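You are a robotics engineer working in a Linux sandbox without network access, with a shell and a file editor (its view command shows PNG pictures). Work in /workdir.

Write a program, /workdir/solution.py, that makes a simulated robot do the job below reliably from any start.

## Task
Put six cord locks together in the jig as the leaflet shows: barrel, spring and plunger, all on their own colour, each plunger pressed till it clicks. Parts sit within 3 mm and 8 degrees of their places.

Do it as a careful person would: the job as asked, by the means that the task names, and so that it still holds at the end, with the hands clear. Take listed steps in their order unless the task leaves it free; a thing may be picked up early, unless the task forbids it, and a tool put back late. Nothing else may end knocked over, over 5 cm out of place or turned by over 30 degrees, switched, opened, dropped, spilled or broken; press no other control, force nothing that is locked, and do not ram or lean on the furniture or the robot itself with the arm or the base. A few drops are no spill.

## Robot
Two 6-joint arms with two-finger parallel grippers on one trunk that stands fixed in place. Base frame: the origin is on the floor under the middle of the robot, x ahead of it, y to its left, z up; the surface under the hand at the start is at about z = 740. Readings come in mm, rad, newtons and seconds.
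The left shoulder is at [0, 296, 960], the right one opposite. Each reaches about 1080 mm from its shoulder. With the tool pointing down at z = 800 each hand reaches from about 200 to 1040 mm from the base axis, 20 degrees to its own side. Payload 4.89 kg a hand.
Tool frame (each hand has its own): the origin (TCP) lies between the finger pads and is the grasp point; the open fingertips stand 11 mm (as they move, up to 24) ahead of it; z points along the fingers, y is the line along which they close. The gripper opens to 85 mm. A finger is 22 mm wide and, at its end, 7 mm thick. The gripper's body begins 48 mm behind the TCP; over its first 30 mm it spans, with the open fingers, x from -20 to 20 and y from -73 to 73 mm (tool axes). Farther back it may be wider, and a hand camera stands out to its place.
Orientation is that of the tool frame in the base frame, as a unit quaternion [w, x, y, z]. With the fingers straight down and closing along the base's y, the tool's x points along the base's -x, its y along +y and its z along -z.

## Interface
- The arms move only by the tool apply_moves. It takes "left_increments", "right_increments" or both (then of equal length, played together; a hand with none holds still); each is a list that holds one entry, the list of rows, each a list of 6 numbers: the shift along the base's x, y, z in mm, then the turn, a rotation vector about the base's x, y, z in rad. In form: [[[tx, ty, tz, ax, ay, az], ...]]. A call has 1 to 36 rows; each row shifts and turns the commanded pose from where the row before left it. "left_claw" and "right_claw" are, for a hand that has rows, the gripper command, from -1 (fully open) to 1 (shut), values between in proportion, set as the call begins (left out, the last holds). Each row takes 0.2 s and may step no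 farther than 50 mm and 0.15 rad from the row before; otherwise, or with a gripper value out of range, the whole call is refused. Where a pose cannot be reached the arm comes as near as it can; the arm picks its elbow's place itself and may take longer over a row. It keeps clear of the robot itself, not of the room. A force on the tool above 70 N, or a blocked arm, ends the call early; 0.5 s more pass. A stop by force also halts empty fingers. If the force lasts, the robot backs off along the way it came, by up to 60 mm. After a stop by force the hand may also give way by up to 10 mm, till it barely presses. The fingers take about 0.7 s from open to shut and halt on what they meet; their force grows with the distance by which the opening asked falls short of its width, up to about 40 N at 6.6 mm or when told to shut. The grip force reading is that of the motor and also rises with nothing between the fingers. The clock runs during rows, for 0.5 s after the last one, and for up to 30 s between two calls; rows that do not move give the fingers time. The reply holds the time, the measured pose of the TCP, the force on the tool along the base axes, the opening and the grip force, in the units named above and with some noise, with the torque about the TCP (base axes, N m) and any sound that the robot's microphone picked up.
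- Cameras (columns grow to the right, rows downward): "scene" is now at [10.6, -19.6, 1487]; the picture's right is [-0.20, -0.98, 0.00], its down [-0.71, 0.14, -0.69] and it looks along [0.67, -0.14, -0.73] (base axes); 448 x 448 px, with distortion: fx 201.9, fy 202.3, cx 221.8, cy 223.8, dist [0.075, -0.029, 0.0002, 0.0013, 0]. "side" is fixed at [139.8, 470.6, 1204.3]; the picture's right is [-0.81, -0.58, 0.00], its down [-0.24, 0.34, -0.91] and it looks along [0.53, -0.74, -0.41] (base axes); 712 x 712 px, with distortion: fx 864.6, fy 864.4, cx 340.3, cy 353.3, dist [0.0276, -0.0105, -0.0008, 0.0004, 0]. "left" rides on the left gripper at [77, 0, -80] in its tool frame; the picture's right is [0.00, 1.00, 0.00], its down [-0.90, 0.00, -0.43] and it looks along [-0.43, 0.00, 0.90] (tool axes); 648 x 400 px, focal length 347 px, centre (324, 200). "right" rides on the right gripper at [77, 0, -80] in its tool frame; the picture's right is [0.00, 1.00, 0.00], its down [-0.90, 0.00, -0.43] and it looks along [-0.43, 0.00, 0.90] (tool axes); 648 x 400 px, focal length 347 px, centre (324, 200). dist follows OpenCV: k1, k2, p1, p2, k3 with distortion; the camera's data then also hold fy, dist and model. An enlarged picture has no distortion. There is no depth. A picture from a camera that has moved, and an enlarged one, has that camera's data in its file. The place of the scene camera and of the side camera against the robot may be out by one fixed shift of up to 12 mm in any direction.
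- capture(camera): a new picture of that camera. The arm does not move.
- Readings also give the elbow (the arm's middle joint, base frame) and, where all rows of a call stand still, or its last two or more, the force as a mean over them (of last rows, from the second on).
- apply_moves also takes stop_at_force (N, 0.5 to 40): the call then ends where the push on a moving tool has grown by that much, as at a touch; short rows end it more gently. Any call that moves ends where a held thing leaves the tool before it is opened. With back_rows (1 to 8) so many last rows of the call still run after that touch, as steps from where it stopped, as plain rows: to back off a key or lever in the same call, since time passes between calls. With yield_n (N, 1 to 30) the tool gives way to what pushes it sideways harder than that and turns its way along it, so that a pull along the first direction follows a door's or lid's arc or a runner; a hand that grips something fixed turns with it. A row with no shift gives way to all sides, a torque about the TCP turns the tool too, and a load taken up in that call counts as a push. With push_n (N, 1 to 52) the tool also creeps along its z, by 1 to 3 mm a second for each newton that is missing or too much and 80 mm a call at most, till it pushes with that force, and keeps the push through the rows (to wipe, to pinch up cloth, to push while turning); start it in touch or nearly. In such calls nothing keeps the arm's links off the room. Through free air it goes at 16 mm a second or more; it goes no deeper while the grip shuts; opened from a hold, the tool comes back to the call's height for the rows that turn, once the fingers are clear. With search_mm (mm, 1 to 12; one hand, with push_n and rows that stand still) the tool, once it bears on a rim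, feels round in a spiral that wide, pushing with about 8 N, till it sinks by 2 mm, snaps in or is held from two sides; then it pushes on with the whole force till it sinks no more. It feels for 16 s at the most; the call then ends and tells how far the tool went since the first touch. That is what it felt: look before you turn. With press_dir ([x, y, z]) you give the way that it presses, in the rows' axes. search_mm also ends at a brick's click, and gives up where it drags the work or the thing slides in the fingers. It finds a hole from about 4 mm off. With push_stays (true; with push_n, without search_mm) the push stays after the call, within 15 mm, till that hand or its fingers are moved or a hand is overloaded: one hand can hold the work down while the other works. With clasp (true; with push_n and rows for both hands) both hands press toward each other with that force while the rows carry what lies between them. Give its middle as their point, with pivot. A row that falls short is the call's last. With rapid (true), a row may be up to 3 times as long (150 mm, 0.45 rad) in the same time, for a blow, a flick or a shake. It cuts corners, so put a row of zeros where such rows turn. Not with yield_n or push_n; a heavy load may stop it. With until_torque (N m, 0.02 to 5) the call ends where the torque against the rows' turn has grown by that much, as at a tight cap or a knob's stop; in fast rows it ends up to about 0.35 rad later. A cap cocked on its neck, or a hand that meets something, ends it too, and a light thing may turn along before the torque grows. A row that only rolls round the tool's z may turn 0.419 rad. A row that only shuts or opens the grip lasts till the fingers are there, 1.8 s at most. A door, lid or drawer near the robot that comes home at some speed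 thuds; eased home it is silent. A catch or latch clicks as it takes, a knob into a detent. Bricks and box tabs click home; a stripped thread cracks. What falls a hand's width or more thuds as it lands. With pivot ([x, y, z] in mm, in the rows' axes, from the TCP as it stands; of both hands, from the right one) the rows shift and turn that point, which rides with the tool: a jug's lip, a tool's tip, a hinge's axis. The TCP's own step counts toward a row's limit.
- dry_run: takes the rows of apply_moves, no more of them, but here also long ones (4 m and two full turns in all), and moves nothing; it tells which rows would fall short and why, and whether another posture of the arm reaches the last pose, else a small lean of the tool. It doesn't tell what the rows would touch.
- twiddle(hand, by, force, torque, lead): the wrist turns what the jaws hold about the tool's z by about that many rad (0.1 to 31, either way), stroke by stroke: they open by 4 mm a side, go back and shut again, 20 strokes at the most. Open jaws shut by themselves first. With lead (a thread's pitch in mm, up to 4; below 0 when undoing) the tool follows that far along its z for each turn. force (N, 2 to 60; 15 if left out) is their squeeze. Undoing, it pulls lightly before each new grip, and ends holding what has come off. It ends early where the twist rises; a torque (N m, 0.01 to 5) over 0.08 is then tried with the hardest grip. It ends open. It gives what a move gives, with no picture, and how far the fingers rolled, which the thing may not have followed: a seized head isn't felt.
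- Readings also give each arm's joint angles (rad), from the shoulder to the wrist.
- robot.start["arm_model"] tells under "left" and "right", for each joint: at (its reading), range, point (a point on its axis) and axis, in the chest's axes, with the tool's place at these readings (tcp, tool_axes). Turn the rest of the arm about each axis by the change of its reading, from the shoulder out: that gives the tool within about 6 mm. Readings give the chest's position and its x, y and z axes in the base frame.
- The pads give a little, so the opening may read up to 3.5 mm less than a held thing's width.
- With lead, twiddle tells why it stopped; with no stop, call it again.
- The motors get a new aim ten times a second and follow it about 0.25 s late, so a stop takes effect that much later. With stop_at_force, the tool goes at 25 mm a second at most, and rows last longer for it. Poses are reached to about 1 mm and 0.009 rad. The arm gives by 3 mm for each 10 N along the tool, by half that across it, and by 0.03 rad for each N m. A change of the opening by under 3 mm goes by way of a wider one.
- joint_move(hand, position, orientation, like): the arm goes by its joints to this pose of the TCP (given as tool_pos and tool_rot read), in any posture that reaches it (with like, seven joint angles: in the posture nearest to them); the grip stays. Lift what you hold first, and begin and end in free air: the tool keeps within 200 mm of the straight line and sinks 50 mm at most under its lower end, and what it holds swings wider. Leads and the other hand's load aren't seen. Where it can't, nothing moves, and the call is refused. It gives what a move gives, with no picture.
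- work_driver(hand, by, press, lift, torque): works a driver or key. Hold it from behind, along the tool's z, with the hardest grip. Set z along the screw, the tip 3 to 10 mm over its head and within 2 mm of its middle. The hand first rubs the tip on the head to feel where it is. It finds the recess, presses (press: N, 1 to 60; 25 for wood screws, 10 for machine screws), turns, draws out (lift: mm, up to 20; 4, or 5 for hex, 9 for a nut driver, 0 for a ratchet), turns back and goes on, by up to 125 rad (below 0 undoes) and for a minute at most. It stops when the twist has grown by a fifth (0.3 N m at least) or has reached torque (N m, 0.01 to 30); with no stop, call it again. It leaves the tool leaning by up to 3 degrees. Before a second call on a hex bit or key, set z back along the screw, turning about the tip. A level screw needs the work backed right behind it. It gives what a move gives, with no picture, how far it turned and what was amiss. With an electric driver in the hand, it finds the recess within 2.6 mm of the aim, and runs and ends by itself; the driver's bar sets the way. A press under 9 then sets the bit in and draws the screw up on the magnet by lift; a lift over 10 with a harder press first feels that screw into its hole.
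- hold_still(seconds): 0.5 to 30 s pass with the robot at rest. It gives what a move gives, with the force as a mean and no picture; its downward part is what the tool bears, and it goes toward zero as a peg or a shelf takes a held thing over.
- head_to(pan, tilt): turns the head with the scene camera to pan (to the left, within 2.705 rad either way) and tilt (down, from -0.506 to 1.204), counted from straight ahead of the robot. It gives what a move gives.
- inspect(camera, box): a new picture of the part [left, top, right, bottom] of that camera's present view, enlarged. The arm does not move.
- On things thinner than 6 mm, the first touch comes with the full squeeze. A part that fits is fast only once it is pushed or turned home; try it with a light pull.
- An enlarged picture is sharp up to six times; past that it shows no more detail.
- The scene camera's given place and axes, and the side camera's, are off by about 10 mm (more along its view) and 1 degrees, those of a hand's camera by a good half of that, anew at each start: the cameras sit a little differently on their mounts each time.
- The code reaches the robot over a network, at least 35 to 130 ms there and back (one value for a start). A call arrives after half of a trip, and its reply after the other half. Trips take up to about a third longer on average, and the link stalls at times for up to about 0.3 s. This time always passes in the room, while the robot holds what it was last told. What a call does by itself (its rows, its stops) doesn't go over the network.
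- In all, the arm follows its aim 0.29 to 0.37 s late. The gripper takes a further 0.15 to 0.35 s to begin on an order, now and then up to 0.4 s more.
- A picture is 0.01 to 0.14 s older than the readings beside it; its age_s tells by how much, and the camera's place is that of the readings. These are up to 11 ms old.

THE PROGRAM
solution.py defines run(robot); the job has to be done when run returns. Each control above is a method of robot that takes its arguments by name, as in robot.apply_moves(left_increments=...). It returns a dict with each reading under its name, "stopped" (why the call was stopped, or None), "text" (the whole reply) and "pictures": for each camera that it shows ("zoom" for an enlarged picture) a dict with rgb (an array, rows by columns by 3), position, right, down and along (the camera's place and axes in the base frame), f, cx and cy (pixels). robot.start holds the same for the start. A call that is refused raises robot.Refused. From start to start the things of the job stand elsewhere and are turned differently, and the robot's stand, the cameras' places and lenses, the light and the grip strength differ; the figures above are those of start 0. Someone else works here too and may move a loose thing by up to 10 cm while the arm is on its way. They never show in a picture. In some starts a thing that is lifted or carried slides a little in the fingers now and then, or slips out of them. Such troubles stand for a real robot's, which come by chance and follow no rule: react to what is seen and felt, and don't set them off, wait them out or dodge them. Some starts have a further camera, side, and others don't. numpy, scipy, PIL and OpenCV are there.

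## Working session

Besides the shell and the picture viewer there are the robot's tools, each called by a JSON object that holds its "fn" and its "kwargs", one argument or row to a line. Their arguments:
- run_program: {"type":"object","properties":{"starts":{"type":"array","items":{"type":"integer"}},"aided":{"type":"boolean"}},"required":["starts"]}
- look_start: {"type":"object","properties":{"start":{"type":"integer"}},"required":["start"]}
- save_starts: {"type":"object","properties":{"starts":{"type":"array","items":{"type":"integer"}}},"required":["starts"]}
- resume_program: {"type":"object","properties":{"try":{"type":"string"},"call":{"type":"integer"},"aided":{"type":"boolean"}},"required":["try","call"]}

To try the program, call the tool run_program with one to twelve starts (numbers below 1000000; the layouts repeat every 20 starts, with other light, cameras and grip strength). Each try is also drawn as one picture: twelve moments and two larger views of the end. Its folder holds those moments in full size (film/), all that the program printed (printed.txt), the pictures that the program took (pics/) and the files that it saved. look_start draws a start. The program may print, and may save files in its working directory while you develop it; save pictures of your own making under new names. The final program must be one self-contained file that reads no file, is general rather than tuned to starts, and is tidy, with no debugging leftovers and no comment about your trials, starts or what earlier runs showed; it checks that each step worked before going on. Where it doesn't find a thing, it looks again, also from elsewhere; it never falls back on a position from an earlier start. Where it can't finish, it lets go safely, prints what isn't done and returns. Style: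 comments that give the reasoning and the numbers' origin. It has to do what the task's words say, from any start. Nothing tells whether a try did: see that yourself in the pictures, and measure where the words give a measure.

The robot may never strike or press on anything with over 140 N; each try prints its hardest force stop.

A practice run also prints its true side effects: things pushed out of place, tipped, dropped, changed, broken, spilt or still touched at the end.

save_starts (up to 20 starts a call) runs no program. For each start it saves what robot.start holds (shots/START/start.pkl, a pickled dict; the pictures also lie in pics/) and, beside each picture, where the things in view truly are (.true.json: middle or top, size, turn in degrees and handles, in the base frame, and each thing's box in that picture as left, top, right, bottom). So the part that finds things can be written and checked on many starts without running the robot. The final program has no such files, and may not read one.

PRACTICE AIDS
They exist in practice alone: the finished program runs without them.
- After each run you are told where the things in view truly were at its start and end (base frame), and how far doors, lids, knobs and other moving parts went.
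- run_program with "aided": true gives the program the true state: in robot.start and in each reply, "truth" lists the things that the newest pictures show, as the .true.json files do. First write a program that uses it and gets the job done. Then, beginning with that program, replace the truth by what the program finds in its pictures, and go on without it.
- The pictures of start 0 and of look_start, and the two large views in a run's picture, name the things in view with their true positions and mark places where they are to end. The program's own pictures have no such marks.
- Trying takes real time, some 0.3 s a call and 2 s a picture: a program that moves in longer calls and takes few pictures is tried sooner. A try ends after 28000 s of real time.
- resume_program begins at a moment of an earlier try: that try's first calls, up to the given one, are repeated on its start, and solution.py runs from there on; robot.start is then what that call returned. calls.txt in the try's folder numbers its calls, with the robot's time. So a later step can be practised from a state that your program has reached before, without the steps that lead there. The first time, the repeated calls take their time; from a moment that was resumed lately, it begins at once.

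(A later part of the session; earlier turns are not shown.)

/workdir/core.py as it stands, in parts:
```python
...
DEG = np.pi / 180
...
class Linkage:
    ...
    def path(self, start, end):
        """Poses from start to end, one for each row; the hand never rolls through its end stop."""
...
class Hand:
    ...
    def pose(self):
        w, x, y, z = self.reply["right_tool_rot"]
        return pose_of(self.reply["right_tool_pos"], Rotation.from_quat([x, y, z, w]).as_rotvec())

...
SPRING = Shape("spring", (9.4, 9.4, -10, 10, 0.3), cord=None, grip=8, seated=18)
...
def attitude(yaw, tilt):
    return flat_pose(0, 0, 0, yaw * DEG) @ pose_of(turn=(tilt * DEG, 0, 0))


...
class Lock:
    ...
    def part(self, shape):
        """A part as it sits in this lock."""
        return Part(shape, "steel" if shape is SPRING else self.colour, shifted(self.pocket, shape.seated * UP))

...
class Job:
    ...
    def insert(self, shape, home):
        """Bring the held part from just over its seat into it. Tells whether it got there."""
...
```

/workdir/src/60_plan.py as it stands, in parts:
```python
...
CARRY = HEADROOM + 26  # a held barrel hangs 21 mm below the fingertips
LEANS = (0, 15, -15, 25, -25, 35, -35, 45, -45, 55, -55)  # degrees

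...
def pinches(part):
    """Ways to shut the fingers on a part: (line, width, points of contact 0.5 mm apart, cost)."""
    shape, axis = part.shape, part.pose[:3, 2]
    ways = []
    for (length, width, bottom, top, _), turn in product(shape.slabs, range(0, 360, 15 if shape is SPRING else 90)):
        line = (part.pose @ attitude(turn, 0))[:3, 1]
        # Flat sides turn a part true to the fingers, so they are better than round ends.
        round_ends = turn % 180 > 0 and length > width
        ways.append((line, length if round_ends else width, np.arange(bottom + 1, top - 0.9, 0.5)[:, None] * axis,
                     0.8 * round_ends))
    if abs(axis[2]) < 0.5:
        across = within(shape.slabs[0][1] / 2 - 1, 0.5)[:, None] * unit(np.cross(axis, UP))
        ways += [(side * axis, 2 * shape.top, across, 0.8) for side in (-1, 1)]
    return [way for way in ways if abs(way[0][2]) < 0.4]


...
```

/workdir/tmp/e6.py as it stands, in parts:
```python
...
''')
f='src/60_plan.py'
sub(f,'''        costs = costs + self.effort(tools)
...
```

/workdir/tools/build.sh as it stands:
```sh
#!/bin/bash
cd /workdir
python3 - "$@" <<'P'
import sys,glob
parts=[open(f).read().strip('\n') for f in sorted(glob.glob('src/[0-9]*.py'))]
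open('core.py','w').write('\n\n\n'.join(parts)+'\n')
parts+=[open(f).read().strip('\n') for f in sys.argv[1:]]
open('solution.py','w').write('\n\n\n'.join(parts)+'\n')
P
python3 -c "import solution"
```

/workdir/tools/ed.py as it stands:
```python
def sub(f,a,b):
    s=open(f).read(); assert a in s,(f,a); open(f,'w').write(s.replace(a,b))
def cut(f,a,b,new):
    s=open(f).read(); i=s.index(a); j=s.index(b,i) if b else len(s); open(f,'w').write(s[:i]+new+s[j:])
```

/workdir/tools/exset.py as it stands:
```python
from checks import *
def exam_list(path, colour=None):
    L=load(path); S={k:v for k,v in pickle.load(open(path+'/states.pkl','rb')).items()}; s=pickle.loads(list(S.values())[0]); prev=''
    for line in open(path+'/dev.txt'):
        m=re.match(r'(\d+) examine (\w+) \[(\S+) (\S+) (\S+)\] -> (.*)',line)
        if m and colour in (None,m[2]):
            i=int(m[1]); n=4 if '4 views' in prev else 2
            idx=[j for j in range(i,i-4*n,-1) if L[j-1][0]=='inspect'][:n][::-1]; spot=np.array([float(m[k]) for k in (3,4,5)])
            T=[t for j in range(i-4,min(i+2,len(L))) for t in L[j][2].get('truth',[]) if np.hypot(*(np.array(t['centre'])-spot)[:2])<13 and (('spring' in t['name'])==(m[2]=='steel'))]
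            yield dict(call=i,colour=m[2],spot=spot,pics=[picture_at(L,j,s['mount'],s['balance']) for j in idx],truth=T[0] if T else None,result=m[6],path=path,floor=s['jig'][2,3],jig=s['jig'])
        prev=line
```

```bash
cd /workdir && python3 - <<'P'
import sys; sys.path.insert(0,'tools')
from ed import *
sub('src/60_plan.py','''    ways = []
    for (length, width, bottom, top, _), turn in product(shape.slabs, range(0, 360, 15 if shape is SPRING else 90)):
        line = (part.pose @ attitude(turn, 0))[:3, 1]
''','''    turns, ways = np.arange(0, 360, 90), []
    if shape is SPRING:  # it is round, so the turns can begin with a level line
        turns = np.arange(0, 360, 15) + np.arctan2(part.pose[2, 1], part.pose[2, 0]) / DEG
    for (length, width, bottom, top, _), turn in product(shape.slabs, turns):
        line = (part.pose @ attitude(turn, 0))[:3, 1]
''')
sub('src/60_plan.py','LEANS = (0, 15, -15, 25, -25, 35, -35, 45, -45, 55, -55)','LEANS = (0, 15, -15, 25, -25, 35, -35, 40, -40, 45, -45, 50, -50, 55, -55)')
P
tools/build.sh tools/rec.py; python3 tmp/t2.py | cut -c1-140; ls -la runs/022*/states.pkl runs/021*/states.pkl 2>/dev/null | wc -l;  ls runs/0[12]*/log.pkl
```

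```text
[[  -0.28    0.64   -0.72  873.61]
 [  -0.29    0.65    0.7  -321.35]
 [   0.91    0.41    0.01  744.93]
 [   0.      0.      0.      1.  ]] 89.69644186427968
914 312 20 9
  lean [33.93 -8.6 ] cost 2.12 room 7.8 reach False [8, 5, 0, 0, 0, 0, 0, 0, 0, 3, -2, -3]
  lean [38.77 -9.83] cost 2.23 room 4.9 reach False [10, 8, 12, 0, 0, 0, 0, 0, 0, 6, 6, 0]
  lean [ 48.47 -12.28] cost 2.00 room 4.0 reach False [9, 13, 15, 23, 28, 24, 0, 0, 0, 0, 0, 6]
  lean [ 53.31 -13.51] cost 1.95 room -2.5 reach False [18, 16, 17, 23, 28, 29, 0, 0, 12, 0, 0, 12]
914 312 20 9
  lean [-48.47  12.28] cost 2.00 room 12.2 reach True [0, 0, 0, 0, 0, 6, 9, 13, 15, 23, 28, 24]
  lean [-53.31  13.51] cost 1.95 room 8.5 reach True [0, 0, 12, 0, 0, 12, 18, 16, 17, 23, 28, 29]
  lean [-33.93   8.6 ] cost 2.12 room 18.7 reach True [0, 0, 0, 3, -2, -3, 8, 5, 0, 0, 0, 0]
  lean [-38.77   9.83] cost 2.23 room 7.1 reach True [0, 0, 0, 6, 6, 0, 10, 8, 12, 0, 0, 0]
[[  -0.32    0.62   -0.72  873.58]
 [  -0.33    0.64    0.69 -321.37]
 [   0.89    0.45    0.    744.89]
 [   0.      0.      0.      1.  ]] 89.99999999999999
914 312 20 9
  lean [33.96 -8.47] cost 2.11 room 7.0 reach False [7, 5, 0, 0, 0, 0, 0, 0, 0, 3, -2, -3]
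  lean [38.81 -9.68] cost 2.23 room 3.9 reach False [9, 8, 12, 0, 0, 0, 0, 0, 0, 6, 6, 0]
  lean [ 48.51 -12.1 ] cost 2.00 room 4.0 reach False [9, 13, 14, 21, 26, 24, 0, 0, 0, 0, 0, 6]
  lean [ 53.37 -13.31] cost 1.95 room -2.5 reach False [17, 16, 15, 21, 26, 29, 0, 0, 12, 0, 0, 12]
914 312 20 9
  lean [-48.51  12.1 ] cost 2.00 room 10.6 reach True [0, 0, 0, 0, 0, 6, 9, 13, 14, 21, 26, 24]
  lean [-53.37  13.31] cost 1.95 room 8.3 reach True [0, 0, 12, 0, 0, 12, 17, 16, 15, 21, 26, 29]
  lean [-33.96   8.47] cost 2.11 room 17.7 reach True [0, 0, 0, 3, -2, -3, 7, 5, 0, 0, 0, 0]
  lean [-38.81   9.68] cost 2.23 room 7.1 reach True [0, 0, 0, 6, 6, 0, 9, 8, 12, 0, 0, 0]
14
runs/010_start23/log.pkl
runs/014_start9/log.pkl
runs/015_start9/log.pkl
runs/016_start9/log.pkl
runs/020_start119/log.pkl
runs/023_start9/log.pkl
runs/024_start29/log.pkl
runs/024_start49/log.pkl
```

{"fn": "run_program", "kwargs": {
  "starts": [3,5,11,17,116,13,14,16,18,19,69,47],
  "aided": true
}}

```text
start 3: the program ran to its end; ended at 1055 s after 654 calls; force stops 0; side effects: none; picture: runs/025_start3/film.png
truly, at the start (base frame, mm): lock barrel middle [667.0, 161.0, 758.0], turned -127.0 degrees; barrel spring middle [417.0, -409.0, 750.0], turned 69.0 degrees; lock barrel middle [464.0, 3.0, 758.0], turned -110.0 degrees; barrel spring middle [608.0, -94.0, 750.0], turned -51.0 degrees; lock barrel middle [445.0, -45.0, 758.0], turned -91.0 degrees; barrel spring middle [755.0, -412.0, 750.0], turned 1.0 degrees; lock barrel middle [599.0, 35.0, 762.0], turned -38.0 degrees; barrel spring middle [783.0, -23.0, 750.0], turned 169.0 degrees; lock barrel middle [766.0, -81.0, 758.0], turned 74.0 degrees; barrel spring middle [566.0, -283.0, 750.0], turned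 -78.0 degrees; lock barrel middle [423.0, -121.0, 758.0], turned -33.0 degrees; barrel spring middle [425.0, -328.0, 750.0], turned 49.0 degrees; oval plunger middle [741.0, -292.0, 754.0], turned 158.0 degrees; oval plunger middle [497.0, -527.0, 754.0], turned 177.0 degrees; oval plunger middle [419.0, -452.0, 754.0], turned -125.0 degrees; oval plunger middle [583.0, -247.0, 754.0], turned 65.0 degrees
truly, at the end (base frame, mm): lock barrel middle [671.0, -128.0, 764.0], turned -90.0 degrees; barrel spring middle [619.0, -127.0, 758.0], turned 64.0 degrees; lock barrel middle [671.0, -180.0, 764.0], turned -90.0 degrees; barrel spring middle [619.0, -232.0, 758.0], turned -81.0 degrees; lock barrel middle [671.0, -232.0, 764.0], turned -90.0 degrees; barrel spring middle [671.0, -128.0, 758.0], turned 23.0 degrees; lock barrel middle [619.0, -128.0, 764.0], turned -90.0 degrees; barrel spring middle [619.0, -180.0, 758.0], turned 144.0 degrees; lock barrel middle [619.0, -180.0, 764.0], turned 90.0 degrees; barrel spring middle [671.0, -232.0, 758.0], turned -82.0 degrees; lock barrel middle [619.0, -232.0, 764.0], turned -90.0 degrees; barrel spring middle [672.0, -180.0, 758.0], turned 43.0 degrees; oval plunger middle [671.0, -128.0, 783.0], turned 90.0 degrees; oval plunger middle [671.0, -180.0, 783.0], turned 90.0 degrees; oval plunger middle [671.0, -232.0, 783.0], turned -90.0 degrees; oval plunger middle [619.0, -128.0, 783.0], turned 90.0 degrees
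212 The blue barrel has slid in the fingers and is taken afresh.
457 Looking again, as the blue plunger is not in the fingers.
655 All six cord locks are put together.

start 5: the program ran to its end; ended at 1211 s after 751 calls; force stops 0; side effects: none; picture: runs/025_start5/film.png
truly, at the start (base frame, mm): lock barrel middle [560.0, -285.0, 758.0], turned 162.0 degrees; barrel spring middle [540.0, -79.0, 750.0], turned -140.0 degrees; lock barrel middle [485.0, 30.0, 758.0], turned -31.0 degrees; barrel spring middle [485.0, -343.0, 750.0], turned 117.0 degrees; lock barrel middle [603.0, -11.0, 762.0], turned 12.0 degrees; barrel spring middle [729.0, -158.0, 750.0], turned 166.0 degrees; lock barrel middle [661.0, 156.0, 758.0], turned -80.0 degrees; barrel spring middle [751.0, -94.0, 750.0], turned -134.0 degrees; lock barrel middle [468.0, -48.0, 758.0], turned 113.0 degrees; barrel spring middle [562.0, -246.0, 750.0], turned -95.0 degrees; lock barrel middle [706.0, -87.0, 758.0], turned 13.0 degrees; barrel spring middle [468.0, -311.0, 750.0], turned 77.0 degrees; oval plunger middle [639.0, -298.0, 754.0], turned 85.0 degrees; oval plunger middle [568.0, -521.0, 754.0], turned 177.0 degrees; oval plunger middle [774.0, -212.0, 754.0], turned -19.0 degrees; oval plunger middle [464.0, -394.0, 754.0], turned -137.0 degrees
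truly, at the end (base frame, mm): lock barrel middle [619.0, -128.0, 764.0], turned 90.0 degrees; barrel spring middle [619.0, -180.0, 758.0], turned -123.0 degrees; lock barrel middle [671.0, -180.0, 764.0], turned -91.0 degrees; barrel spring middle [619.0, -127.0, 758.0], turned 104.0 degrees; lock barrel middle [671.0, -232.0, 764.0], turned 90.0 degrees; barrel spring middle [671.0, -128.0, 758.0], turned 0.0 degrees; lock barrel middle [671.0, -128.0, 764.0], turned -90.0 degrees; barrel spring middle [671.0, -233.0, 758.0], turned -144.0 degrees; lock barrel middle [619.0, -180.0, 764.0], turned 90.0 degrees; barrel spring middle [620.0, -232.0, 758.0], turned -87.0 degrees; lock barrel middle [619.0, -232.0, 764.0], turned 91.0 degrees; barrel spring middle [671.0, -180.0, 758.0], turned 61.0 degrees; oval plunger middle [619.0, -128.0, 783.0], turned 90.0 degrees; oval plunger middle [671.0, -180.0, 783.0], turned 90.0 degrees; oval plunger middle [619.0, -232.0, 783.0], turned -89.0 degrees; oval plunger middle [671.0, -128.0, 783.0], turned -89.0 degrees
173 The black barrel has slid in the fingers and is taken afresh.
217 The blue barrel has slid in the fingers and is taken afresh.
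237 Looking again, as the blue barrel has slipped.
320 The red barrel has slid in the fingers and is taken afresh.
369 Looking again, as the steel spring is no longer where it was.
752 All six cord locks are put together.

start 11: the program ran to its end; ended at 1095 s after 676 calls; force stops 0; side effects: none; picture: runs/025_start11/film.png
truly, at the start (base frame, mm): lock barrel middle [225.0, -187.0, 758.0], turned -120.0 degrees; barrel spring middle [407.0, -101.0, 750.0], turned -160.0 degrees; lock barrel middle [226.0, -49.0, 758.0], turned -173.0 degrees; barrel spring middle [531.0, -213.0, 750.0], turned 37.0 degrees; lock barrel middle [458.0, -85.0, 758.0], turned 43.0 degrees; barrel spring middle [475.0, -277.0, 756.0], turned -28.0 degrees; lock barrel middle [579.0, -203.0, 758.0], turned 80.0 degrees; barrel spring middle [270.0, -392.0, 750.0], turned 87.0 degrees; lock barrel middle [569.0, -268.0, 758.0], turned -99.0 degrees; barrel spring middle [416.0, -337.0, 750.0], turned 61.0 degrees; lock barrel middle [366.0, -25.0, 762.0], turned 26.0 degrees; barrel spring middle [311.0, -128.0, 750.0], turned -100.0 degrees; oval plunger middle [552.0, -106.0, 754.0], turned -13.0 degrees; oval plunger middle [592.0, -513.0, 754.0], turned 138.0 degrees; oval plunger middle [569.0, -578.0, 754.0], turned -80.0 degrees; oval plunger middle [336.0, -337.0, 754.0], turned 172.0 degrees
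truly, at the end (base frame, mm): lock barrel middle [471.0, -178.0, 764.0], turned -90.0 degrees; barrel spring middle [418.0, -230.0, 758.0], turned -165.0 degrees; lock barrel middle [471.0, -230.0, 764.0], turned -89.0 degrees; barrel spring middle [419.0, -282.0, 758.0], turned 14.0 degrees; lock barrel middle [419.0, -282.0, 764.0], turned 91.0 degrees; barrel spring middle [471.0, -230.0, 758.0], turned -17.0 degrees; lock barrel middle [419.0, -178.0, 764.0], turned 89.0 degrees; barrel spring middle [472.0, -178.0, 758.0], turned 110.0 degrees; lock barrel middle [419.0, -230.0, 764.0], turned -91.0 degrees; barrel spring middle [471.0, -282.0, 758.0], turned 70.0 degrees; lock barrel middle [471.0, -282.0, 764.0], turned 90.0 degrees; barrel spring middle [419.0, -178.0, 758.0], turned -110.0 degrees; oval plunger middle [419.0, -178.0, 783.0], turned -90.0 degrees; oval plunger middle [471.0, -230.0, 783.0], turned 90.0 degrees; oval plunger middle [471.0, -282.0, 783.0], turned -90.0 degrees; oval plunger middle [471.0, -178.0, 783.0], turned 90.0 degrees
480 Looking again, as the blue plunger is not in the fingers.
677 All six cord locks are put together.

start 17: the program ran to its end; ended at 939 s after 554 calls; force stops 0; side effects: none; picture: runs/025_start17/film.png
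truly, at the start (base frame, mm): lock barrel middle [747.0, -46.0, 762.0], turned -50.0 degrees; barrel spring middle [504.0, -440.0, 750.0], turned 45.0 degrees; lock barrel middle [465.0, -279.0, 758.0], turned -140.0 degrees; barrel spring middle [811.0, -311.0, 750.0], turned -37.0 degrees; lock barrel middle [619.0, -164.0, 758.0], turned 128.0 degrees; barrel spring middle [476.0, -341.0, 750.0], turned 155.0 degrees; lock barrel middle [750.0, 1.0, 762.0], turned -5.0 degrees; barrel spring middle [566.0, -383.0, 750.0], turned -43.0 degrees; lock barrel middle [716.0, 69.0, 758.0], turned -89.0 degrees; barrel spring middle [476.0, -221.0, 750.0], turned 98.0 degrees; lock barrel middle [600.0, -100.0, 762.0], turned -51.0 degrees; barrel spring middle [771.0, -295.0, 750.0], turned 16.0 degrees; oval plunger middle [518.0, -384.0, 754.0], turned -50.0 degrees; oval plunger middle [673.0, -412.0, 754.0], turned 139.0 degrees; oval plunger middle [787.0, -395.0, 754.0], turned -17.0 degrees; oval plunger middle [660.0, -461.0, 758.0], turned 169.0 degrees
truly, at the end (base frame, mm): lock barrel middle [669.0, -229.0, 764.0], turned -89.0 degrees; barrel spring middle [721.0, -228.0, 758.0], turned 65.0 degrees; lock barrel middle [669.0, -280.0, 764.0], turned -91.0 degrees; barrel spring middle [720.0, -332.0, 758.0], turned -32.0 degrees; lock barrel middle [669.0, -332.0, 764.0], turned 90.0 degrees; barrel spring middle [669.0, -229.0, 758.0], turned 128.0 degrees; lock barrel middle [721.0, -228.0, 764.0], turned -90.0 degrees; barrel spring middle [670.0, -281.0, 758.0], turned -17.0 degrees; lock barrel middle [721.0, -280.0, 764.0], turned -91.0 degrees; barrel spring middle [721.0, -281.0, 758.0], turned 87.0 degrees; lock barrel middle [721.0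, -333.0, 764.0], turned -89.0 degrees; barrel spring middle [669.0, -333.0, 758.0], turned -12.0 degrees; oval plunger middle [721.0, -228.0, 783.0], turned -90.0 degrees; oval plunger middle [669.0, -280.0, 783.0], turned 91.0 degrees; oval plunger middle [721.0, -333.0, 783.0], turned -89.0 degrees; oval plunger middle [669.0, -229.0, 783.0], turned 91.0 degrees
475 The red plunger has slid in the fingers and is taken afresh.
555 All six cord locks are put together.

start 116: the program ran to its end; ended at 950 s after 570 calls; force stops 0; side effects: none; picture: runs/025_start116/film.png
truly, at the start (base frame, mm): lock barrel middle [647.0, 56.0, 762.0], turned -169.0 degrees; barrel spring middle [787.0, -142.0, 750.0], turned -25.0 degrees; lock barrel middle [475.0, -18.0, 758.0], turned 107.0 degrees; barrel spring middle [797.0, -258.0, 750.0], turned -55.0 degrees; lock barrel middle [490.0, -184.0, 758.0], turned -80.0 degrees; barrel spring middle [481.0, -268.0, 750.0], turned 151.0 degrees; lock barrel middle [840.0, 86.0, 758.0], turned 17.0 degrees; barrel spring middle [477.0, -67.0, 750.0], turned -167.0 degrees; lock barrel middle [520.0, 145.0, 758.0], turned 133.0 degrees; barrel spring middle [564.0, -84.0, 750.0], turned 51.0 degrees; lock barrel middle [817.0, 40.0, 758.0], turned -53.0 degrees; barrel spring middle [493.0, 94.0, 750.0], turned -154.0 degrees; oval plunger middle [626.0, -119.0, 754.0], turned 158.0 degrees; oval plunger middle [833.0, -142.0, 754.0], turned 39.0 degrees; oval plunger middle [823.0, -202.0, 754.0], turned -118.0 degrees; oval plunger middle [708.0, -443.0, 758.0], turned -33.0 degrees
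truly, at the end (base frame, mm): lock barrel middle [669.0, -128.0, 764.0], turned -90.0 degrees; barrel spring middle [669.0, -232.0, 758.0], turned -35.0 degrees; lock barrel middle [669.0, -180.0, 764.0], turned 91.0 degrees; barrel spring middle [721.0, -231.0, 758.0], turned -68.0 degrees; lock barrel middle [669.0, -232.0, 764.0], turned -90.0 degrees; barrel spring middle [721.0, -180.0, 758.0], turned 125.0 degrees; lock barrel middle [721.0, -128.0, 764.0], turned 90.0 degrees; barrel spring middle [669.0, -128.0, 758.0], turned -149.0 degrees; lock barrel middle [721.0, -180.0, 764.0], turned 90.0 degrees; barrel spring middle [668.0, -179.0, 758.0], turned 40.0 degrees; lock barrel middle [721.0, -232.0, 764.0], turned -90.0 degrees; barrel spring middle [720.0, -128.0, 758.0], turned -137.0 degrees; oval plunger middle [669.0, -128.0, 783.0], turned 90.0 degrees; oval plunger middle [669.0, -180.0, 783.0], turned 89.0 degrees; oval plunger middle [669.0, -232.0, 783.0], turned -90.0 degrees; oval plunger middle [721.0, -128.0, 783.0], turned -90.0 degrees
155 The black barrel has slid in the fingers and is taken afresh.
249 The red barrel has slid in the fingers and is taken afresh.
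571 All six cord locks are put together.

start 13: the program ran to its end; ended at 897 s after 546 calls; force stops 0; side effects: none; picture: runs/025_start13/film.png
truly, at the start (base frame, mm): lock barrel middle [518.0, 133.0, 758.0], turned 111.0 degrees; barrel spring middle [474.0, 118.0, 750.0], turned -180.0 degrees; lock barrel middle [806.0, -203.0, 758.0], turned 77.0 degrees; barrel spring middle [611.0, -71.0, 750.0], turned 4.0 degrees; lock barrel middle [503.0, 61.0, 758.0], turned -150.0 degrees; barrel spring middle [496.0, -228.0, 750.0], turned 99.0 degrees; lock barrel middle [473.0, 9.0, 758.0], turned 14.0 degrees; barrel spring middle [783.0, -157.0, 750.0], turned 110.0 degrees; lock barrel middle [737.0, -70.0, 758.0], turned -60.0 degrees; barrel spring middle [485.0, -207.0, 745.0], turned 156.0 degrees; lock barrel middle [808.0, -34.0, 758.0], turned 71.0 degrees; barrel spring middle [582.0, -259.0, 750.0], turned 16.0 degrees; oval plunger middle [546.0, -315.0, 754.0], turned -31.0 degrees; oval plunger middle [698.0, -484.0, 758.0], turned 2.0 degrees; oval plunger middle [753.0, -472.0, 758.0], turned 148.0 degrees; oval plunger middle [774.0, -308.0, 754.0], turned -163.0 degrees
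truly, at the end (base frame, mm): lock barrel middle [721.0, -128.0, 764.0], turned 90.0 degrees; barrel spring middle [670.0, -128.0, 758.0], turned 173.0 degrees; lock barrel middle [669.0, -180.0, 764.0], turned 90.0 degrees; barrel spring middle [722.0, -232.0, 758.0], turned 17.0 degrees; lock barrel middle [721.0, -232.0, 764.0], turned -89.0 degrees; barrel spring middle [721.0, -179.0, 758.0], turned 109.0 degrees; lock barrel middle [669.0, -128.0, 764.0], turned 89.0 degrees; barrel spring middle [669.0, -232.0, 758.0], turned 125.0 degrees; lock barrel middle [721.0, -180.0, 764.0], turned -89.0 degrees; barrel spring middle [721.0, -127.0, 758.0], turned 88.0 degrees; lock barrel middle [669.0, -232.0, 764.0], turned 90.0 degrees; barrel spring middle [669.0, -180.0, 758.0], turned 16.0 degrees; oval plunger middle [721.0, -128.0, 783.0], turned -89.0 degrees; oval plunger middle [669.0, -180.0, 783.0], turned 91.0 degrees; oval plunger middle [721.0, -232.0, 783.0], turned 90.0 degrees; oval plunger middle [669.0, -128.0, 783.0], turned -90.0 degrees
547 All six cord locks are put together.

start 14: the program ran to its end; ended at 902 s after 550 calls; force stops 0; side effects: none; picture: runs/025_start14/film.png
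truly, at the start (base frame, mm): lock barrel middle [579.0, -239.0, 758.0], turned 31.0 degrees; barrel spring middle [622.0, -234.0, 756.0], turned 67.0 degrees; lock barrel middle [416.0, -272.0, 758.0], turned -164.0 degrees; barrel spring middle [499.0, -386.0, 750.0], turned 16.0 degrees; lock barrel middle [472.0, 9.0, 758.0], turned -88.0 degrees; barrel spring middle [572.0, -642.0, 750.0], turned 24.0 degrees; lock barrel middle [512.0, -172.0, 758.0], turned 131.0 degrees; barrel spring middle [767.0, -360.0, 750.0], turned -83.0 degrees; lock barrel middle [424.0, -218.0, 758.0], turned 86.0 degrees; barrel spring middle [779.0, -158.0, 750.0], turned -10.0 degrees; lock barrel middle [474.0, -115.0, 758.0], turned 20.0 degrees; barrel spring middle [557.0, -168.0, 750.0], turned 43.0 degrees; oval plunger middle [750.0, -192.0, 754.0], turned 8.0 degrees; oval plunger middle [532.0, -516.0, 758.0], turned -101.0 degrees; oval plunger middle [465.0, -438.0, 754.0], turned -75.0 degrees; oval plunger middle [723.0, -342.0, 754.0], turned 107.0 degrees
truly, at the end (base frame, mm): lock barrel middle [619.0, -228.0, 764.0], turned 89.0 degrees; barrel spring middle [620.0, -228.0, 758.0], turned 40.0 degrees; lock barrel middle [671.0, -280.0, 764.0], turned -91.0 degrees; barrel spring middle [619.0, -279.0, 758.0], turned 9.0 degrees; lock barrel middle [671.0, -332.0, 764.0], turned -90.0 degrees; barrel spring middle [671.0, -228.0, 758.0], turned 38.0 degrees; lock barrel middle [671.0, -228.0, 764.0], turned 91.0 degrees; barrel spring middle [671.0, -331.0, 758.0], turned -73.0 degrees; lock barrel middle [619.0, -280.0, 764.0], turned 90.0 degrees; barrel spring middle [671.0, -279.0, 758.0], turned -19.0 degrees; lock barrel middle [619.0, -332.0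, 764.0], turned 90.0 degrees; barrel spring middle [619.0, -332.0, 758.0], turned 82.0 degrees; oval plunger middle [671.0, -228.0, 783.0], turned 90.0 degrees; oval plunger middle [671.0, -280.0, 783.0], turned -90.0 degrees; oval plunger middle [671.0, -332.0, 783.0], turned -90.0 degrees; oval plunger middle [619.0, -228.0, 783.0], turned 91.0 degrees
551 All six cord locks are put together.

start 16: the program ran to its end; ended at 955 s after 579 calls; force stops 0; side effects: none; picture: runs/025_start16/film.png
truly, at the start (base frame, mm): lock barrel middle [647.0, 56.0, 762.0], turned -169.0 degrees; barrel spring middle [787.0, -142.0, 750.0], turned -25.0 degrees; lock barrel middle [475.0, -18.0, 758.0], turned 107.0 degrees; barrel spring middle [797.0, -258.0, 750.0], turned -55.0 degrees; lock barrel middle [490.0, -184.0, 758.0], turned -80.0 degrees; barrel spring middle [481.0, -268.0, 750.0], turned 151.0 degrees; lock barrel middle [840.0, 86.0, 758.0], turned 17.0 degrees; barrel spring middle [477.0, -67.0, 750.0], turned -167.0 degrees; lock barrel middle [520.0, 145.0, 758.0], turned 133.0 degrees; barrel spring middle [564.0, -84.0, 750.0], turned 51.0 degrees; lock barrel middle [817.0, 40.0, 758.0], turned -53.0 degrees; barrel spring middle [493.0, 93.0, 750.0], turned -154.0 degrees; oval plunger middle [626.0, -119.0, 754.0], turned 157.0 degrees; oval plunger middle [833.0, -143.0, 754.0], turned 39.0 degrees; oval plunger middle [823.0, -202.0, 754.0], turned -118.0 degrees; oval plunger middle [708.0, -443.0, 758.0], turned -33.0 degrees
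truly, at the end (base frame, mm): lock barrel middle [669.0, -128.0, 764.0], turned -89.0 degrees; barrel spring middle [669.0, -232.0, 758.0], turned -19.0 degrees; lock barrel middle [669.0, -180.0, 764.0], turned 90.0 degrees; barrel spring middle [721.0, -233.0, 758.0], turned -45.0 degrees; lock barrel middle [669.0, -232.0, 764.0], turned -89.0 degrees; barrel spring middle [721.0, -181.0, 758.0], turned 165.0 degrees; lock barrel middle [721.0, -128.0, 764.0], turned 90.0 degrees; barrel spring middle [669.0, -128.0, 758.0], turned 168.0 degrees; lock barrel middle [721.0, -180.0, 764.0], turned 90.0 degrees; barrel spring middle [669.0, -180.0, 758.0], turned 39.0 degrees; lock barrel middle [721.0, -232.0, 764.0], turned -89.0 degrees; barrel spring middle [721.0, -129.0, 758.0], turned -144.0 degrees; oval plunger middle [669.0, -128.0, 783.0], turned 90.0 degrees; oval plunger middle [669.0, -180.0, 783.0], turned 90.0 degrees; oval plunger middle [669.0, -232.0, 783.0], turned -91.0 degrees; oval plunger middle [721.0, -128.0, 783.0], turned -91.0 degrees
580 All six cord locks are put together.

start 18: the program ran to its end; ended at 930 s after 577 calls; force stops 0; side effects: none; picture: runs/025_start18/film.png
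truly, at the start (base frame, mm): lock barrel middle [483.0, -101.0, 758.0], turned -153.0 degrees; barrel spring middle [685.0, -143.0, 750.0], turned -164.0 degrees; lock barrel middle [579.0, -170.0, 758.0], turned 138.0 degrees; barrel spring middle [567.0, -120.0, 750.0], turned -72.0 degrees; lock barrel middle [579.0, -243.0, 758.0], turned 94.0 degrees; barrel spring middle [523.0, -396.0, 750.0], turned 154.0 degrees; lock barrel middle [796.0, -156.0, 758.0], turned -178.0 degrees; barrel spring middle [429.0, -268.0, 750.0], turned 65.0 degrees; lock barrel middle [592.0, -383.0, 758.0], turned -20.0 degrees; barrel spring middle [412.0, -364.0, 750.0], turned 96.0 degrees; lock barrel middle [667.0, 49.0, 762.0], turned 156.0 degrees; barrel spring middle [453.0, -373.0, 750.0], turned -112.0 degrees; oval plunger middle [441.0, -425.0, 754.0], turned 145.0 degrees; oval plunger middle [784.0, -448.0, 754.0], turned -100.0 degrees; oval plunger middle [774.0, -216.0, 754.0], turned -34.0 degrees; oval plunger middle [747.0, -374.0, 754.0], turned 89.0 degrees
truly, at the end (base frame, mm): lock barrel middle [671.0, -228.0, 764.0], turned -90.0 degrees; barrel spring middle [619.0, -331.0, 758.0], turned -173.0 degrees; lock barrel middle [671.0, -280.0, 764.0], turned 90.0 degrees; barrel spring middle [619.0, -280.0, 758.0], turned -61.0 degrees; lock barrel middle [619.0, -332.0, 764.0], turned 90.0 degrees; barrel spring middle [671.0, -332.0, 758.0], turned 162.0 degrees; lock barrel middle [619.0, -228.0, 764.0], turned -91.0 degrees; barrel spring middle [620.0, -228.0, 758.0], turned 57.0 degrees; lock barrel middle [619.0, -280.0, 764.0], turned -91.0 degrees; barrel spring middle [671.0, -227.0, 758.0], turned 67.0 degrees; lock barrel middle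 [671.0, -332.0, 764.0], turned 90.0 degrees; barrel spring middle [671.0, -279.0, 758.0], turned -111.0 degrees; oval plunger middle [671.0, -228.0, 783.0], turned 89.0 degrees; oval plunger middle [619.0, -280.0, 783.0], turned -91.0 degrees; oval plunger middle [619.0, -332.0, 783.0], turned -90.0 degrees; oval plunger middle [619.0, -228.0, 783.0], turned 90.0 degrees
578 All six cord locks are put together.

start 19: the program ran to its end; ended at 984 s after 596 calls; force stops 0; side effects: none; picture: runs/025_start19/film.png
truly, at the start (base frame, mm): lock barrel middle [864.0, -21.0, 758.0], turned -118.0 degrees; barrel spring middle [646.0, -171.0, 750.0], turned -84.0 degrees; lock barrel middle [581.0, -168.0, 758.0], turned 120.0 degrees; barrel spring middle [852.0, -392.0, 750.0], turned -128.0 degrees; lock barrel middle [833.0, -268.0, 758.0], turned 132.0 degrees; barrel spring middle [875.0, -297.0, 750.0], turned -113.0 degrees; lock barrel middle [674.0, -325.0, 758.0], turned -112.0 degrees; barrel spring middle [582.0, -5.0, 750.0], turned 29.0 degrees; lock barrel middle [635.0, 107.0, 758.0], turned 83.0 degrees; barrel spring middle [545.0, -251.0, 750.0], turned 53.0 degrees; lock barrel middle [821.0, -210.0, 758.0], turned 0.0 degrees; barrel spring middle [734.0, -619.0, 750.0], turned 89.0 degrees; oval plunger middle [549.0, -529.0, 754.0], turned -109.0 degrees; oval plunger middle [773.0, -462.0, 758.0], turned -177.0 degrees; oval plunger middle [901.0, -587.0, 754.0], turned 73.0 degrees; oval plunger middle [522.0, -412.0, 754.0], turned 47.0 degrees
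truly, at the end (base frame, mm): lock barrel middle [771.0, -228.0, 764.0], turned -90.0 degrees; barrel spring middle [770.0, -332.0, 758.0], turned -101.0 degrees; lock barrel middle [719.0, -280.0, 764.0], turned 91.0 degrees; barrel spring middle [720.0, -280.0, 758.0], turned -139.0 degrees; lock barrel middle [719.0, -333.0, 764.0], turned 91.0 degrees; barrel spring middle [719.0, -332.0, 758.0], turned -141.0 degrees; lock barrel middle [719.0, -228.0, 764.0], turned -90.0 degrees; barrel spring middle [719.0, -227.0, 758.0], turned 25.0 degrees; lock barrel middle [771.0, -280.0, 764.0], turned 91.0 degrees; barrel spring middle [771.0, -280.0, 758.0], turned 52.0 degrees; lock barrel middle [771.0, -332.0, 764.0], turned 89.0 degrees; barrel spring middle [771.0, -228.0, 758.0], turned 94.0 degrees; oval plunger middle [771.0, -228.0, 783.0], turned -90.0 degrees; oval plunger middle [719.0, -280.0, 783.0], turned -89.0 degrees; oval plunger middle [901.0, -587.0, 754.0], turned 73.0 degrees; oval plunger middle [719.0, -228.0, 783.0], turned 90.0 degrees
196 Looking again, as the blue barrel is not in the fingers.
597 Not done: the plunger of a black lock.

start 69: the program ran to its end; ended at 1328 s after 752 calls; force stops 0; side effects: none; picture: runs/025_start69/film.png
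truly, at the start (base frame, mm): lock barrel middle [538.0, -236.0, 758.0], turned 154.0 degrees; barrel spring middle [869.0, -60.0, 750.0], turned 65.0 degrees; lock barrel middle [776.0, -56.0, 758.0], turned 171.0 degrees; barrel spring middle [719.0, -231.0, 751.0], turned 46.0 degrees; lock barrel middle [580.0, 0.0, 758.0], turned -60.0 degrees; barrel spring middle [547.0, -62.0, 750.0], turned -37.0 degrees; lock barrel middle [873.0, -209.0, 758.0], turned 20.0 degrees; barrel spring middle [549.0, 48.0, 750.0], turned -71.0 degrees; lock barrel middle [646.0, -73.0, 758.0], turned -98.0 degrees; barrel spring middle [673.0, -172.0, 745.0], turned 103.0 degrees; lock barrel middle [789.0, 162.0, 758.0], turned 34.0 degrees; barrel spring middle [773.0, -231.0, 751.0], turned 25.0 degrees; oval plunger middle [679.0, -244.0, 754.0], turned 86.0 degrees; oval plunger middle [567.0, -399.0, 754.0], turned -29.0 degrees; oval plunger middle [842.0, -161.0, 754.0], turned 79.0 degrees; oval plunger middle [547.0, -443.0, 754.0], turned -82.0 degrees
truly, at the end (base frame, mm): lock barrel middle [771.0, -128.0, 764.0], turned 90.0 degrees; barrel spring middle [720.0, -231.0, 758.0], turned 79.0 degrees; lock barrel middle [719.0, -180.0, 764.0], turned 90.0 degrees; barrel spring middle [719.0, -127.0, 758.0], turned 136.0 degrees; lock barrel middle [719.0, -232.0, 764.0], turned -91.0 degrees; barrel spring middle [770.0, -232.0, 758.0], turned -25.0 degrees; lock barrel middle [719.0, -128.0, 764.0], turned 89.0 degrees; barrel spring middle [719.0, -181.0, 758.0], turned -94.0 degrees; lock barrel middle [771.0, -180.0, 764.0], turned -90.0 degrees; barrel spring middle [771.0, -181.0, 758.0], turned 36.0 degrees; lock barrel middle [771.0, -232.0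, 764.0], turned 90.0 degrees; barrel spring middle [771.0, -128.0, 758.0], turned -74.0 degrees; oval plunger middle [719.0, -128.0, 783.0], turned 91.0 degrees; oval plunger middle [771.0, -180.0, 783.0], turned -90.0 degrees; oval plunger middle [719.0, -232.0, 783.0], turned 89.0 degrees; oval plunger middle [771.0, -128.0, 783.0], turned -90.0 degrees
252 Looking again, as the black barrel is not in the fingers.
710 The red plunger has slid in the fingers and is taken afresh.
753 All six cord locks are put together.

start 47: the program ran to its end; ended at 1025 s after 591 calls; force stops 0; side effects: none; picture: runs/025_start47/film.png
truly, at the start (base frame, mm): lock barrel middle [706.0, -105.0, 758.0], turned 177.0 degrees; barrel spring middle [556.0, -314.0, 750.0], turned -75.0 degrees; lock barrel middle [435.0, -116.0, 758.0], turned -71.0 degrees; barrel spring middle [404.0, -165.0, 750.0], turned 143.0 degrees; lock barrel middle [504.0, -49.0, 762.0], turned 169.0 degrees; barrel spring middle [406.0, -51.0, 750.0], turned -39.0 degrees; lock barrel middle [415.0, 5.0, 758.0], turned -180.0 degrees; barrel spring middle [681.0, -146.0, 750.0], turned 6.0 degrees; lock barrel middle [650.0, 103.0, 758.0], turned -106.0 degrees; barrel spring middle [545.0, -129.0, 750.0], turned 160.0 degrees; lock barrel middle [494.0, 64.0, 762.0], turned -11.0 degrees; barrel spring middle [513.0, -129.0, 750.0], turned -46.0 degrees; oval plunger middle [699.0, -251.0, 754.0], turned -129.0 degrees; oval plunger middle [704.0, -493.0, 754.0], turned -27.0 degrees; oval plunger middle [419.0, -357.0, 754.0], turned 140.0 degrees; oval plunger middle [665.0, -338.0, 754.0], turned -35.0 degrees
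truly, at the end (base frame, mm): lock barrel middle [569.0, -178.0, 764.0], turned 89.0 degrees; barrel spring middle [621.0, -178.0, 758.0], turned -41.0 degrees; lock barrel middle [569.0, -230.0, 764.0], turned -90.0 degrees; barrel spring middle [622.0, -230.0, 758.0], turned 132.0 degrees; lock barrel middle [569.0, -282.0, 764.0], turned 91.0 degrees; barrel spring middle [569.0, -178.0, 758.0], turned -55.0 degrees; lock barrel middle [621.0, -178.0, 764.0], turned -89.0 degrees; barrel spring middle [621.0, -283.0, 758.0], turned 28.0 degrees; lock barrel middle [621.0, -230.0, 764.0], turned -90.0 degrees; barrel spring middle [569.0, -282.0, 758.0], turned 133.0 degrees; lock barrel middle [621.0, -282.0, 764.0], turned -90.0 degrees; barrel spring middle [570.0, -230.0, 758.0], turned -17.0 degrees; oval plunger middle [569.0, -178.0, 783.0], turned -91.0 degrees; oval plunger middle [621.0, -230.0, 783.0], turned -90.0 degrees; oval plunger middle [621.0, -282.0, 783.0], turned 88.0 degrees; oval plunger middle [621.0, -178.0, 783.0], turned -89.0 degrees
437 The black plunger has slid in the fingers and is taken afresh.
478 The blue plunger has slid in the fingers and is taken afresh.
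592 All six cord locks are put together.
```

```bash
cd /workdir; grep -E "jig|stock|black \[|PRINT|pick black pl|STOP|HEARD" runs/025_start19/dev.txt | cut -c1-170; grep -hE "STOP|HEARD|uncover|insert False|into something|Trace" runs/025_*/dev.txt | cut -c1-150; grep -E "scoop|pick steel" runs/025_start69/dev.txt | cut -c1-150
```

```text
21 jig [744.9 -280.2 739.9] -0.01 [1.1 -3.1 1.8] [0.0 -0.4 0.1]
91 examine black [824.9 -210.2 753.9] -> black barrel [820.7 -210.0 757.9] t0 y1.0 0.96
95 examine black [834.9 -270.2 753.9] -> black barrel [832.5 -268.0 757.9] t0 y127.5 1.01
99 examine black [797.0 217.8 753.9] -> None 0.36
103 examine black [900.8 -586.2 753.9] -> black plunger [901.2 -587.2 753.9] t0 y77.5 0.87
108 examine black [878.9 -166.2 753.9] -> black plunger [878.1 -167.0 753.9] t0 y88.5 0.89
149 stock [] 18 boxes 3
196 PRINT Looking again, as the blue barrel is not in the fingers.
231 stock [] 16 boxes 3
429 pick black plunger [878.1 -167.0 753.9] t0 y88.5 lean [0.0 -0.0] hold [-0.0 0.0 28.2] 17 31 to black plunger [718.9 -332.2 782.9] t0 y90.0
553 examine black [900.8 -586.2 753.9] -> black plunger [901.3 -587.2 753.9] t0 y76.5 0.89
553 stock [] 1 boxes 3
585 examine black [900.8 -586.2 753.9] -> black plunger [900.8 -586.7 753.9] t0 y77.0 0.87
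585 stock [] 1 boxes 3
597 PRINT Not done: the plunger of a black lock.
473   into something 0.00
539   into something 0.00
556   into something 0.00
593   into something 0.00
627   into something 0.00
662   into something 0.00
664   into something 0.00
666   into something 0.00
668   into something 0.00
670   into something 0.00
672   into something 0.00
674   into something 0.00
437   into something 0.00
456   into something 0.00
473   into something 0.00
489   into something 0.00
522   into something 0.00
556   into something 0.00
558   into something 0.00
560   into something 0.00
562   into something 0.00
564   into something 0.00
566   into something 0.00
568   into something 0.00
392   into something 0.00
410   into something 0.00
427   into something 0.00
461   into something 0.00
498   into something 0.00
532   into something 0.00
534   into something 0.00
536   into something 0.00
538   into something 0.00
540   into something 0.00
542   into something 0.00
544   into something 0.00
440   into something 0.00
459   into something 0.00
479   into something 0.00
497   into something 0.00
518   into something 0.00
536   into something 0.00
538   into something 0.00
540   into something 0.00
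542   into something 0.00
544   into something 0.00
546   into something 0.00
548   into something 0.00
439   into something 0.00
456   into something 0.00
475   into something 0.00
493   into something 0.00
530   into something 0.00
565   into something 0.00
567   into something 0.00
569   into something 0.00
571   into something 0.00
573   into something 0.00
575   into something 0.00
577   into something 0.00
409   into something 0.00
425   into something 0.00
441   into something 0.00
460   into something 0.00
504   into something 0.00
540   into something 0.00
542   into something 0.00
544   into something 0.00
546   into something 0.00
548   into something 0.00
550   into something 0.00
552   into something 0.00
441   into something 0.00
461   into something 0.00
479   into something 0.00
499   into something 0.00
521   into something 0.00
563   into something 0.00
565   into something 0.00
567   into something 0.00
569   into something 0.00
571   into something 0.00
573   into something 0.00
575   into something 0.00
446   into something 0.00
464   into something 0.00
483   into something 0.00
502   into something 0.00
520   into something 0.00
587   into something 0.00
589   into something 0.00
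591   into something 0.00
593   into something 0.00
595   into something 0.00
450   into something 0.00
517   into something 0.00
541   into something 0.00
561   into something 0.00
600   into something 0.00
640   into something 0.00
642   into something 0.00
644   into something 0.00
646   into something 0.00
648   into something 0.00
650   into something 0.00
652   into something 0.00
425   into something 0.00
466   into something 0.00
507   into something 0.00
525   into something 0.00
542   into something 0.00
577   into something 0.00
579   into something 0.00
581   into something 0.00
583   into something 0.00
585   into something 0.00
587   into something 0.00
589   into something 0.00
237 STOP stopped in row 7 (right hand): the held thing left the tool; the commanded pose is now the measured one
605   into something 0.00
626   into something 0.00
644   into something 0.00
662   into something 0.00
700   into something 0.00
737   into something 0.00
739   into something 0.00
741   into something 0.00
743   into something 0.00
745   into something 0.00
747   into something 0.00
749   into something 0.00
608   into something 0.00
627   into something 0.00
645   into something 0.00
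661   into something 0.00
678   into something 0.00
738   into something 0.00
740   into something 0.00
742   into something 0.00
744   into something 0.00
746   into something 0.00
748   into something 0.00
750   into something 0.00
161 scoop steel spring [718.7 -231.0 751.2] t90 y-134.0 [725.5 -238.4 783.9]
184   scooped
184 pick steel spring [730.6 -211.1 760.2] t90 y-136.0 lean [-0.0 0.0] hold [22.2 -3.5 -0.0] 9.40 23.40 to steel spring [844.7 -270.0 744.7] t90 y-136
203 scoop steel spring [772.3 -231.2 750.8] t91 y-155.1 [763.9 -225.6 783.9]
226   scooped
226 pick steel spring [758.6 -200.8 760.8] t90 y-137.5 lean [-0.0 0.0] hold [-16.7 15.0 -0.1] 9.40 23.40 to steel spring [884.7 -310.0 744.7] t90 y-13
412 pick steel spring [869.3 -60.5 750.0] t0 y-117.0 lean [0.0 -0.0] hold [0.0 0.0 24.7] 9.40 23.40 to steel spring [718.7 -232.0 786.0] t0 y-120.0
429 pick steel spring [546.6 -62.4 750.0] t0 y147.0 lean [0.0 -0.0] hold [-0.0 0.0 24.7] 9.40 23.40 to steel spring [770.7 -232.0 786.0] t0 y150.0
453 pick steel spring [549.0 47.7 750.0] t0 y108.0 lean [0.0 -0.0] hold [-0.0 -0.0 24.7] 9.40 23.40 to steel spring [718.7 -180.0 786.0] t0 y105.0
474 pick steel spring [672.4 -171.7 744.8] t90 y-79.5 lean [8.2 -34.0] hold [-21.2 -2.2 -14.0] 9.40 23.40 to steel spring [564.7 -299.9 750.0] t180 y-
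493 pick steel spring [565.1 -298.6 750.0] t0 y-135.0 lean [0.0 -0.0] hold [0.0 0.0 24.7] 9.40 23.40 to steel spring [770.7 -180.0 786.0] t0 y-135.0
516 pick steel spring [845.4 -270.5 744.7] t90 y-136.0 lean [-25.2 -24.3] hold [20.7 5.5 13.9] 9.40 23.40 to steel spring [564.7 -299.9 750.0] t0 y-31
534 pick steel spring [564.6 -298.8 750.0] t0 y-27.0 lean [0.0 -0.0] hold [-0.0 0.0 24.7] 9.40 23.40 to steel spring [718.7 -128.0 786.0] t0 y-30.0
552 pick steel spring [883.4 -310.3 744.8] t90 y-137.5 lean [-37.0 -33.6] hold [-14.4 -12.9 -17.0] 9.40 23.40 to steel spring [874.7 -110.0 750.0] t18
571 pick steel spring [875.3 -110.6 750.0] t0 y123.0 lean [0.0 -0.0] hold [0.0 0.0 24.7] 9.40 23.40 to steel spring [770.7 -128.0 786.0] t0 y120.0
```

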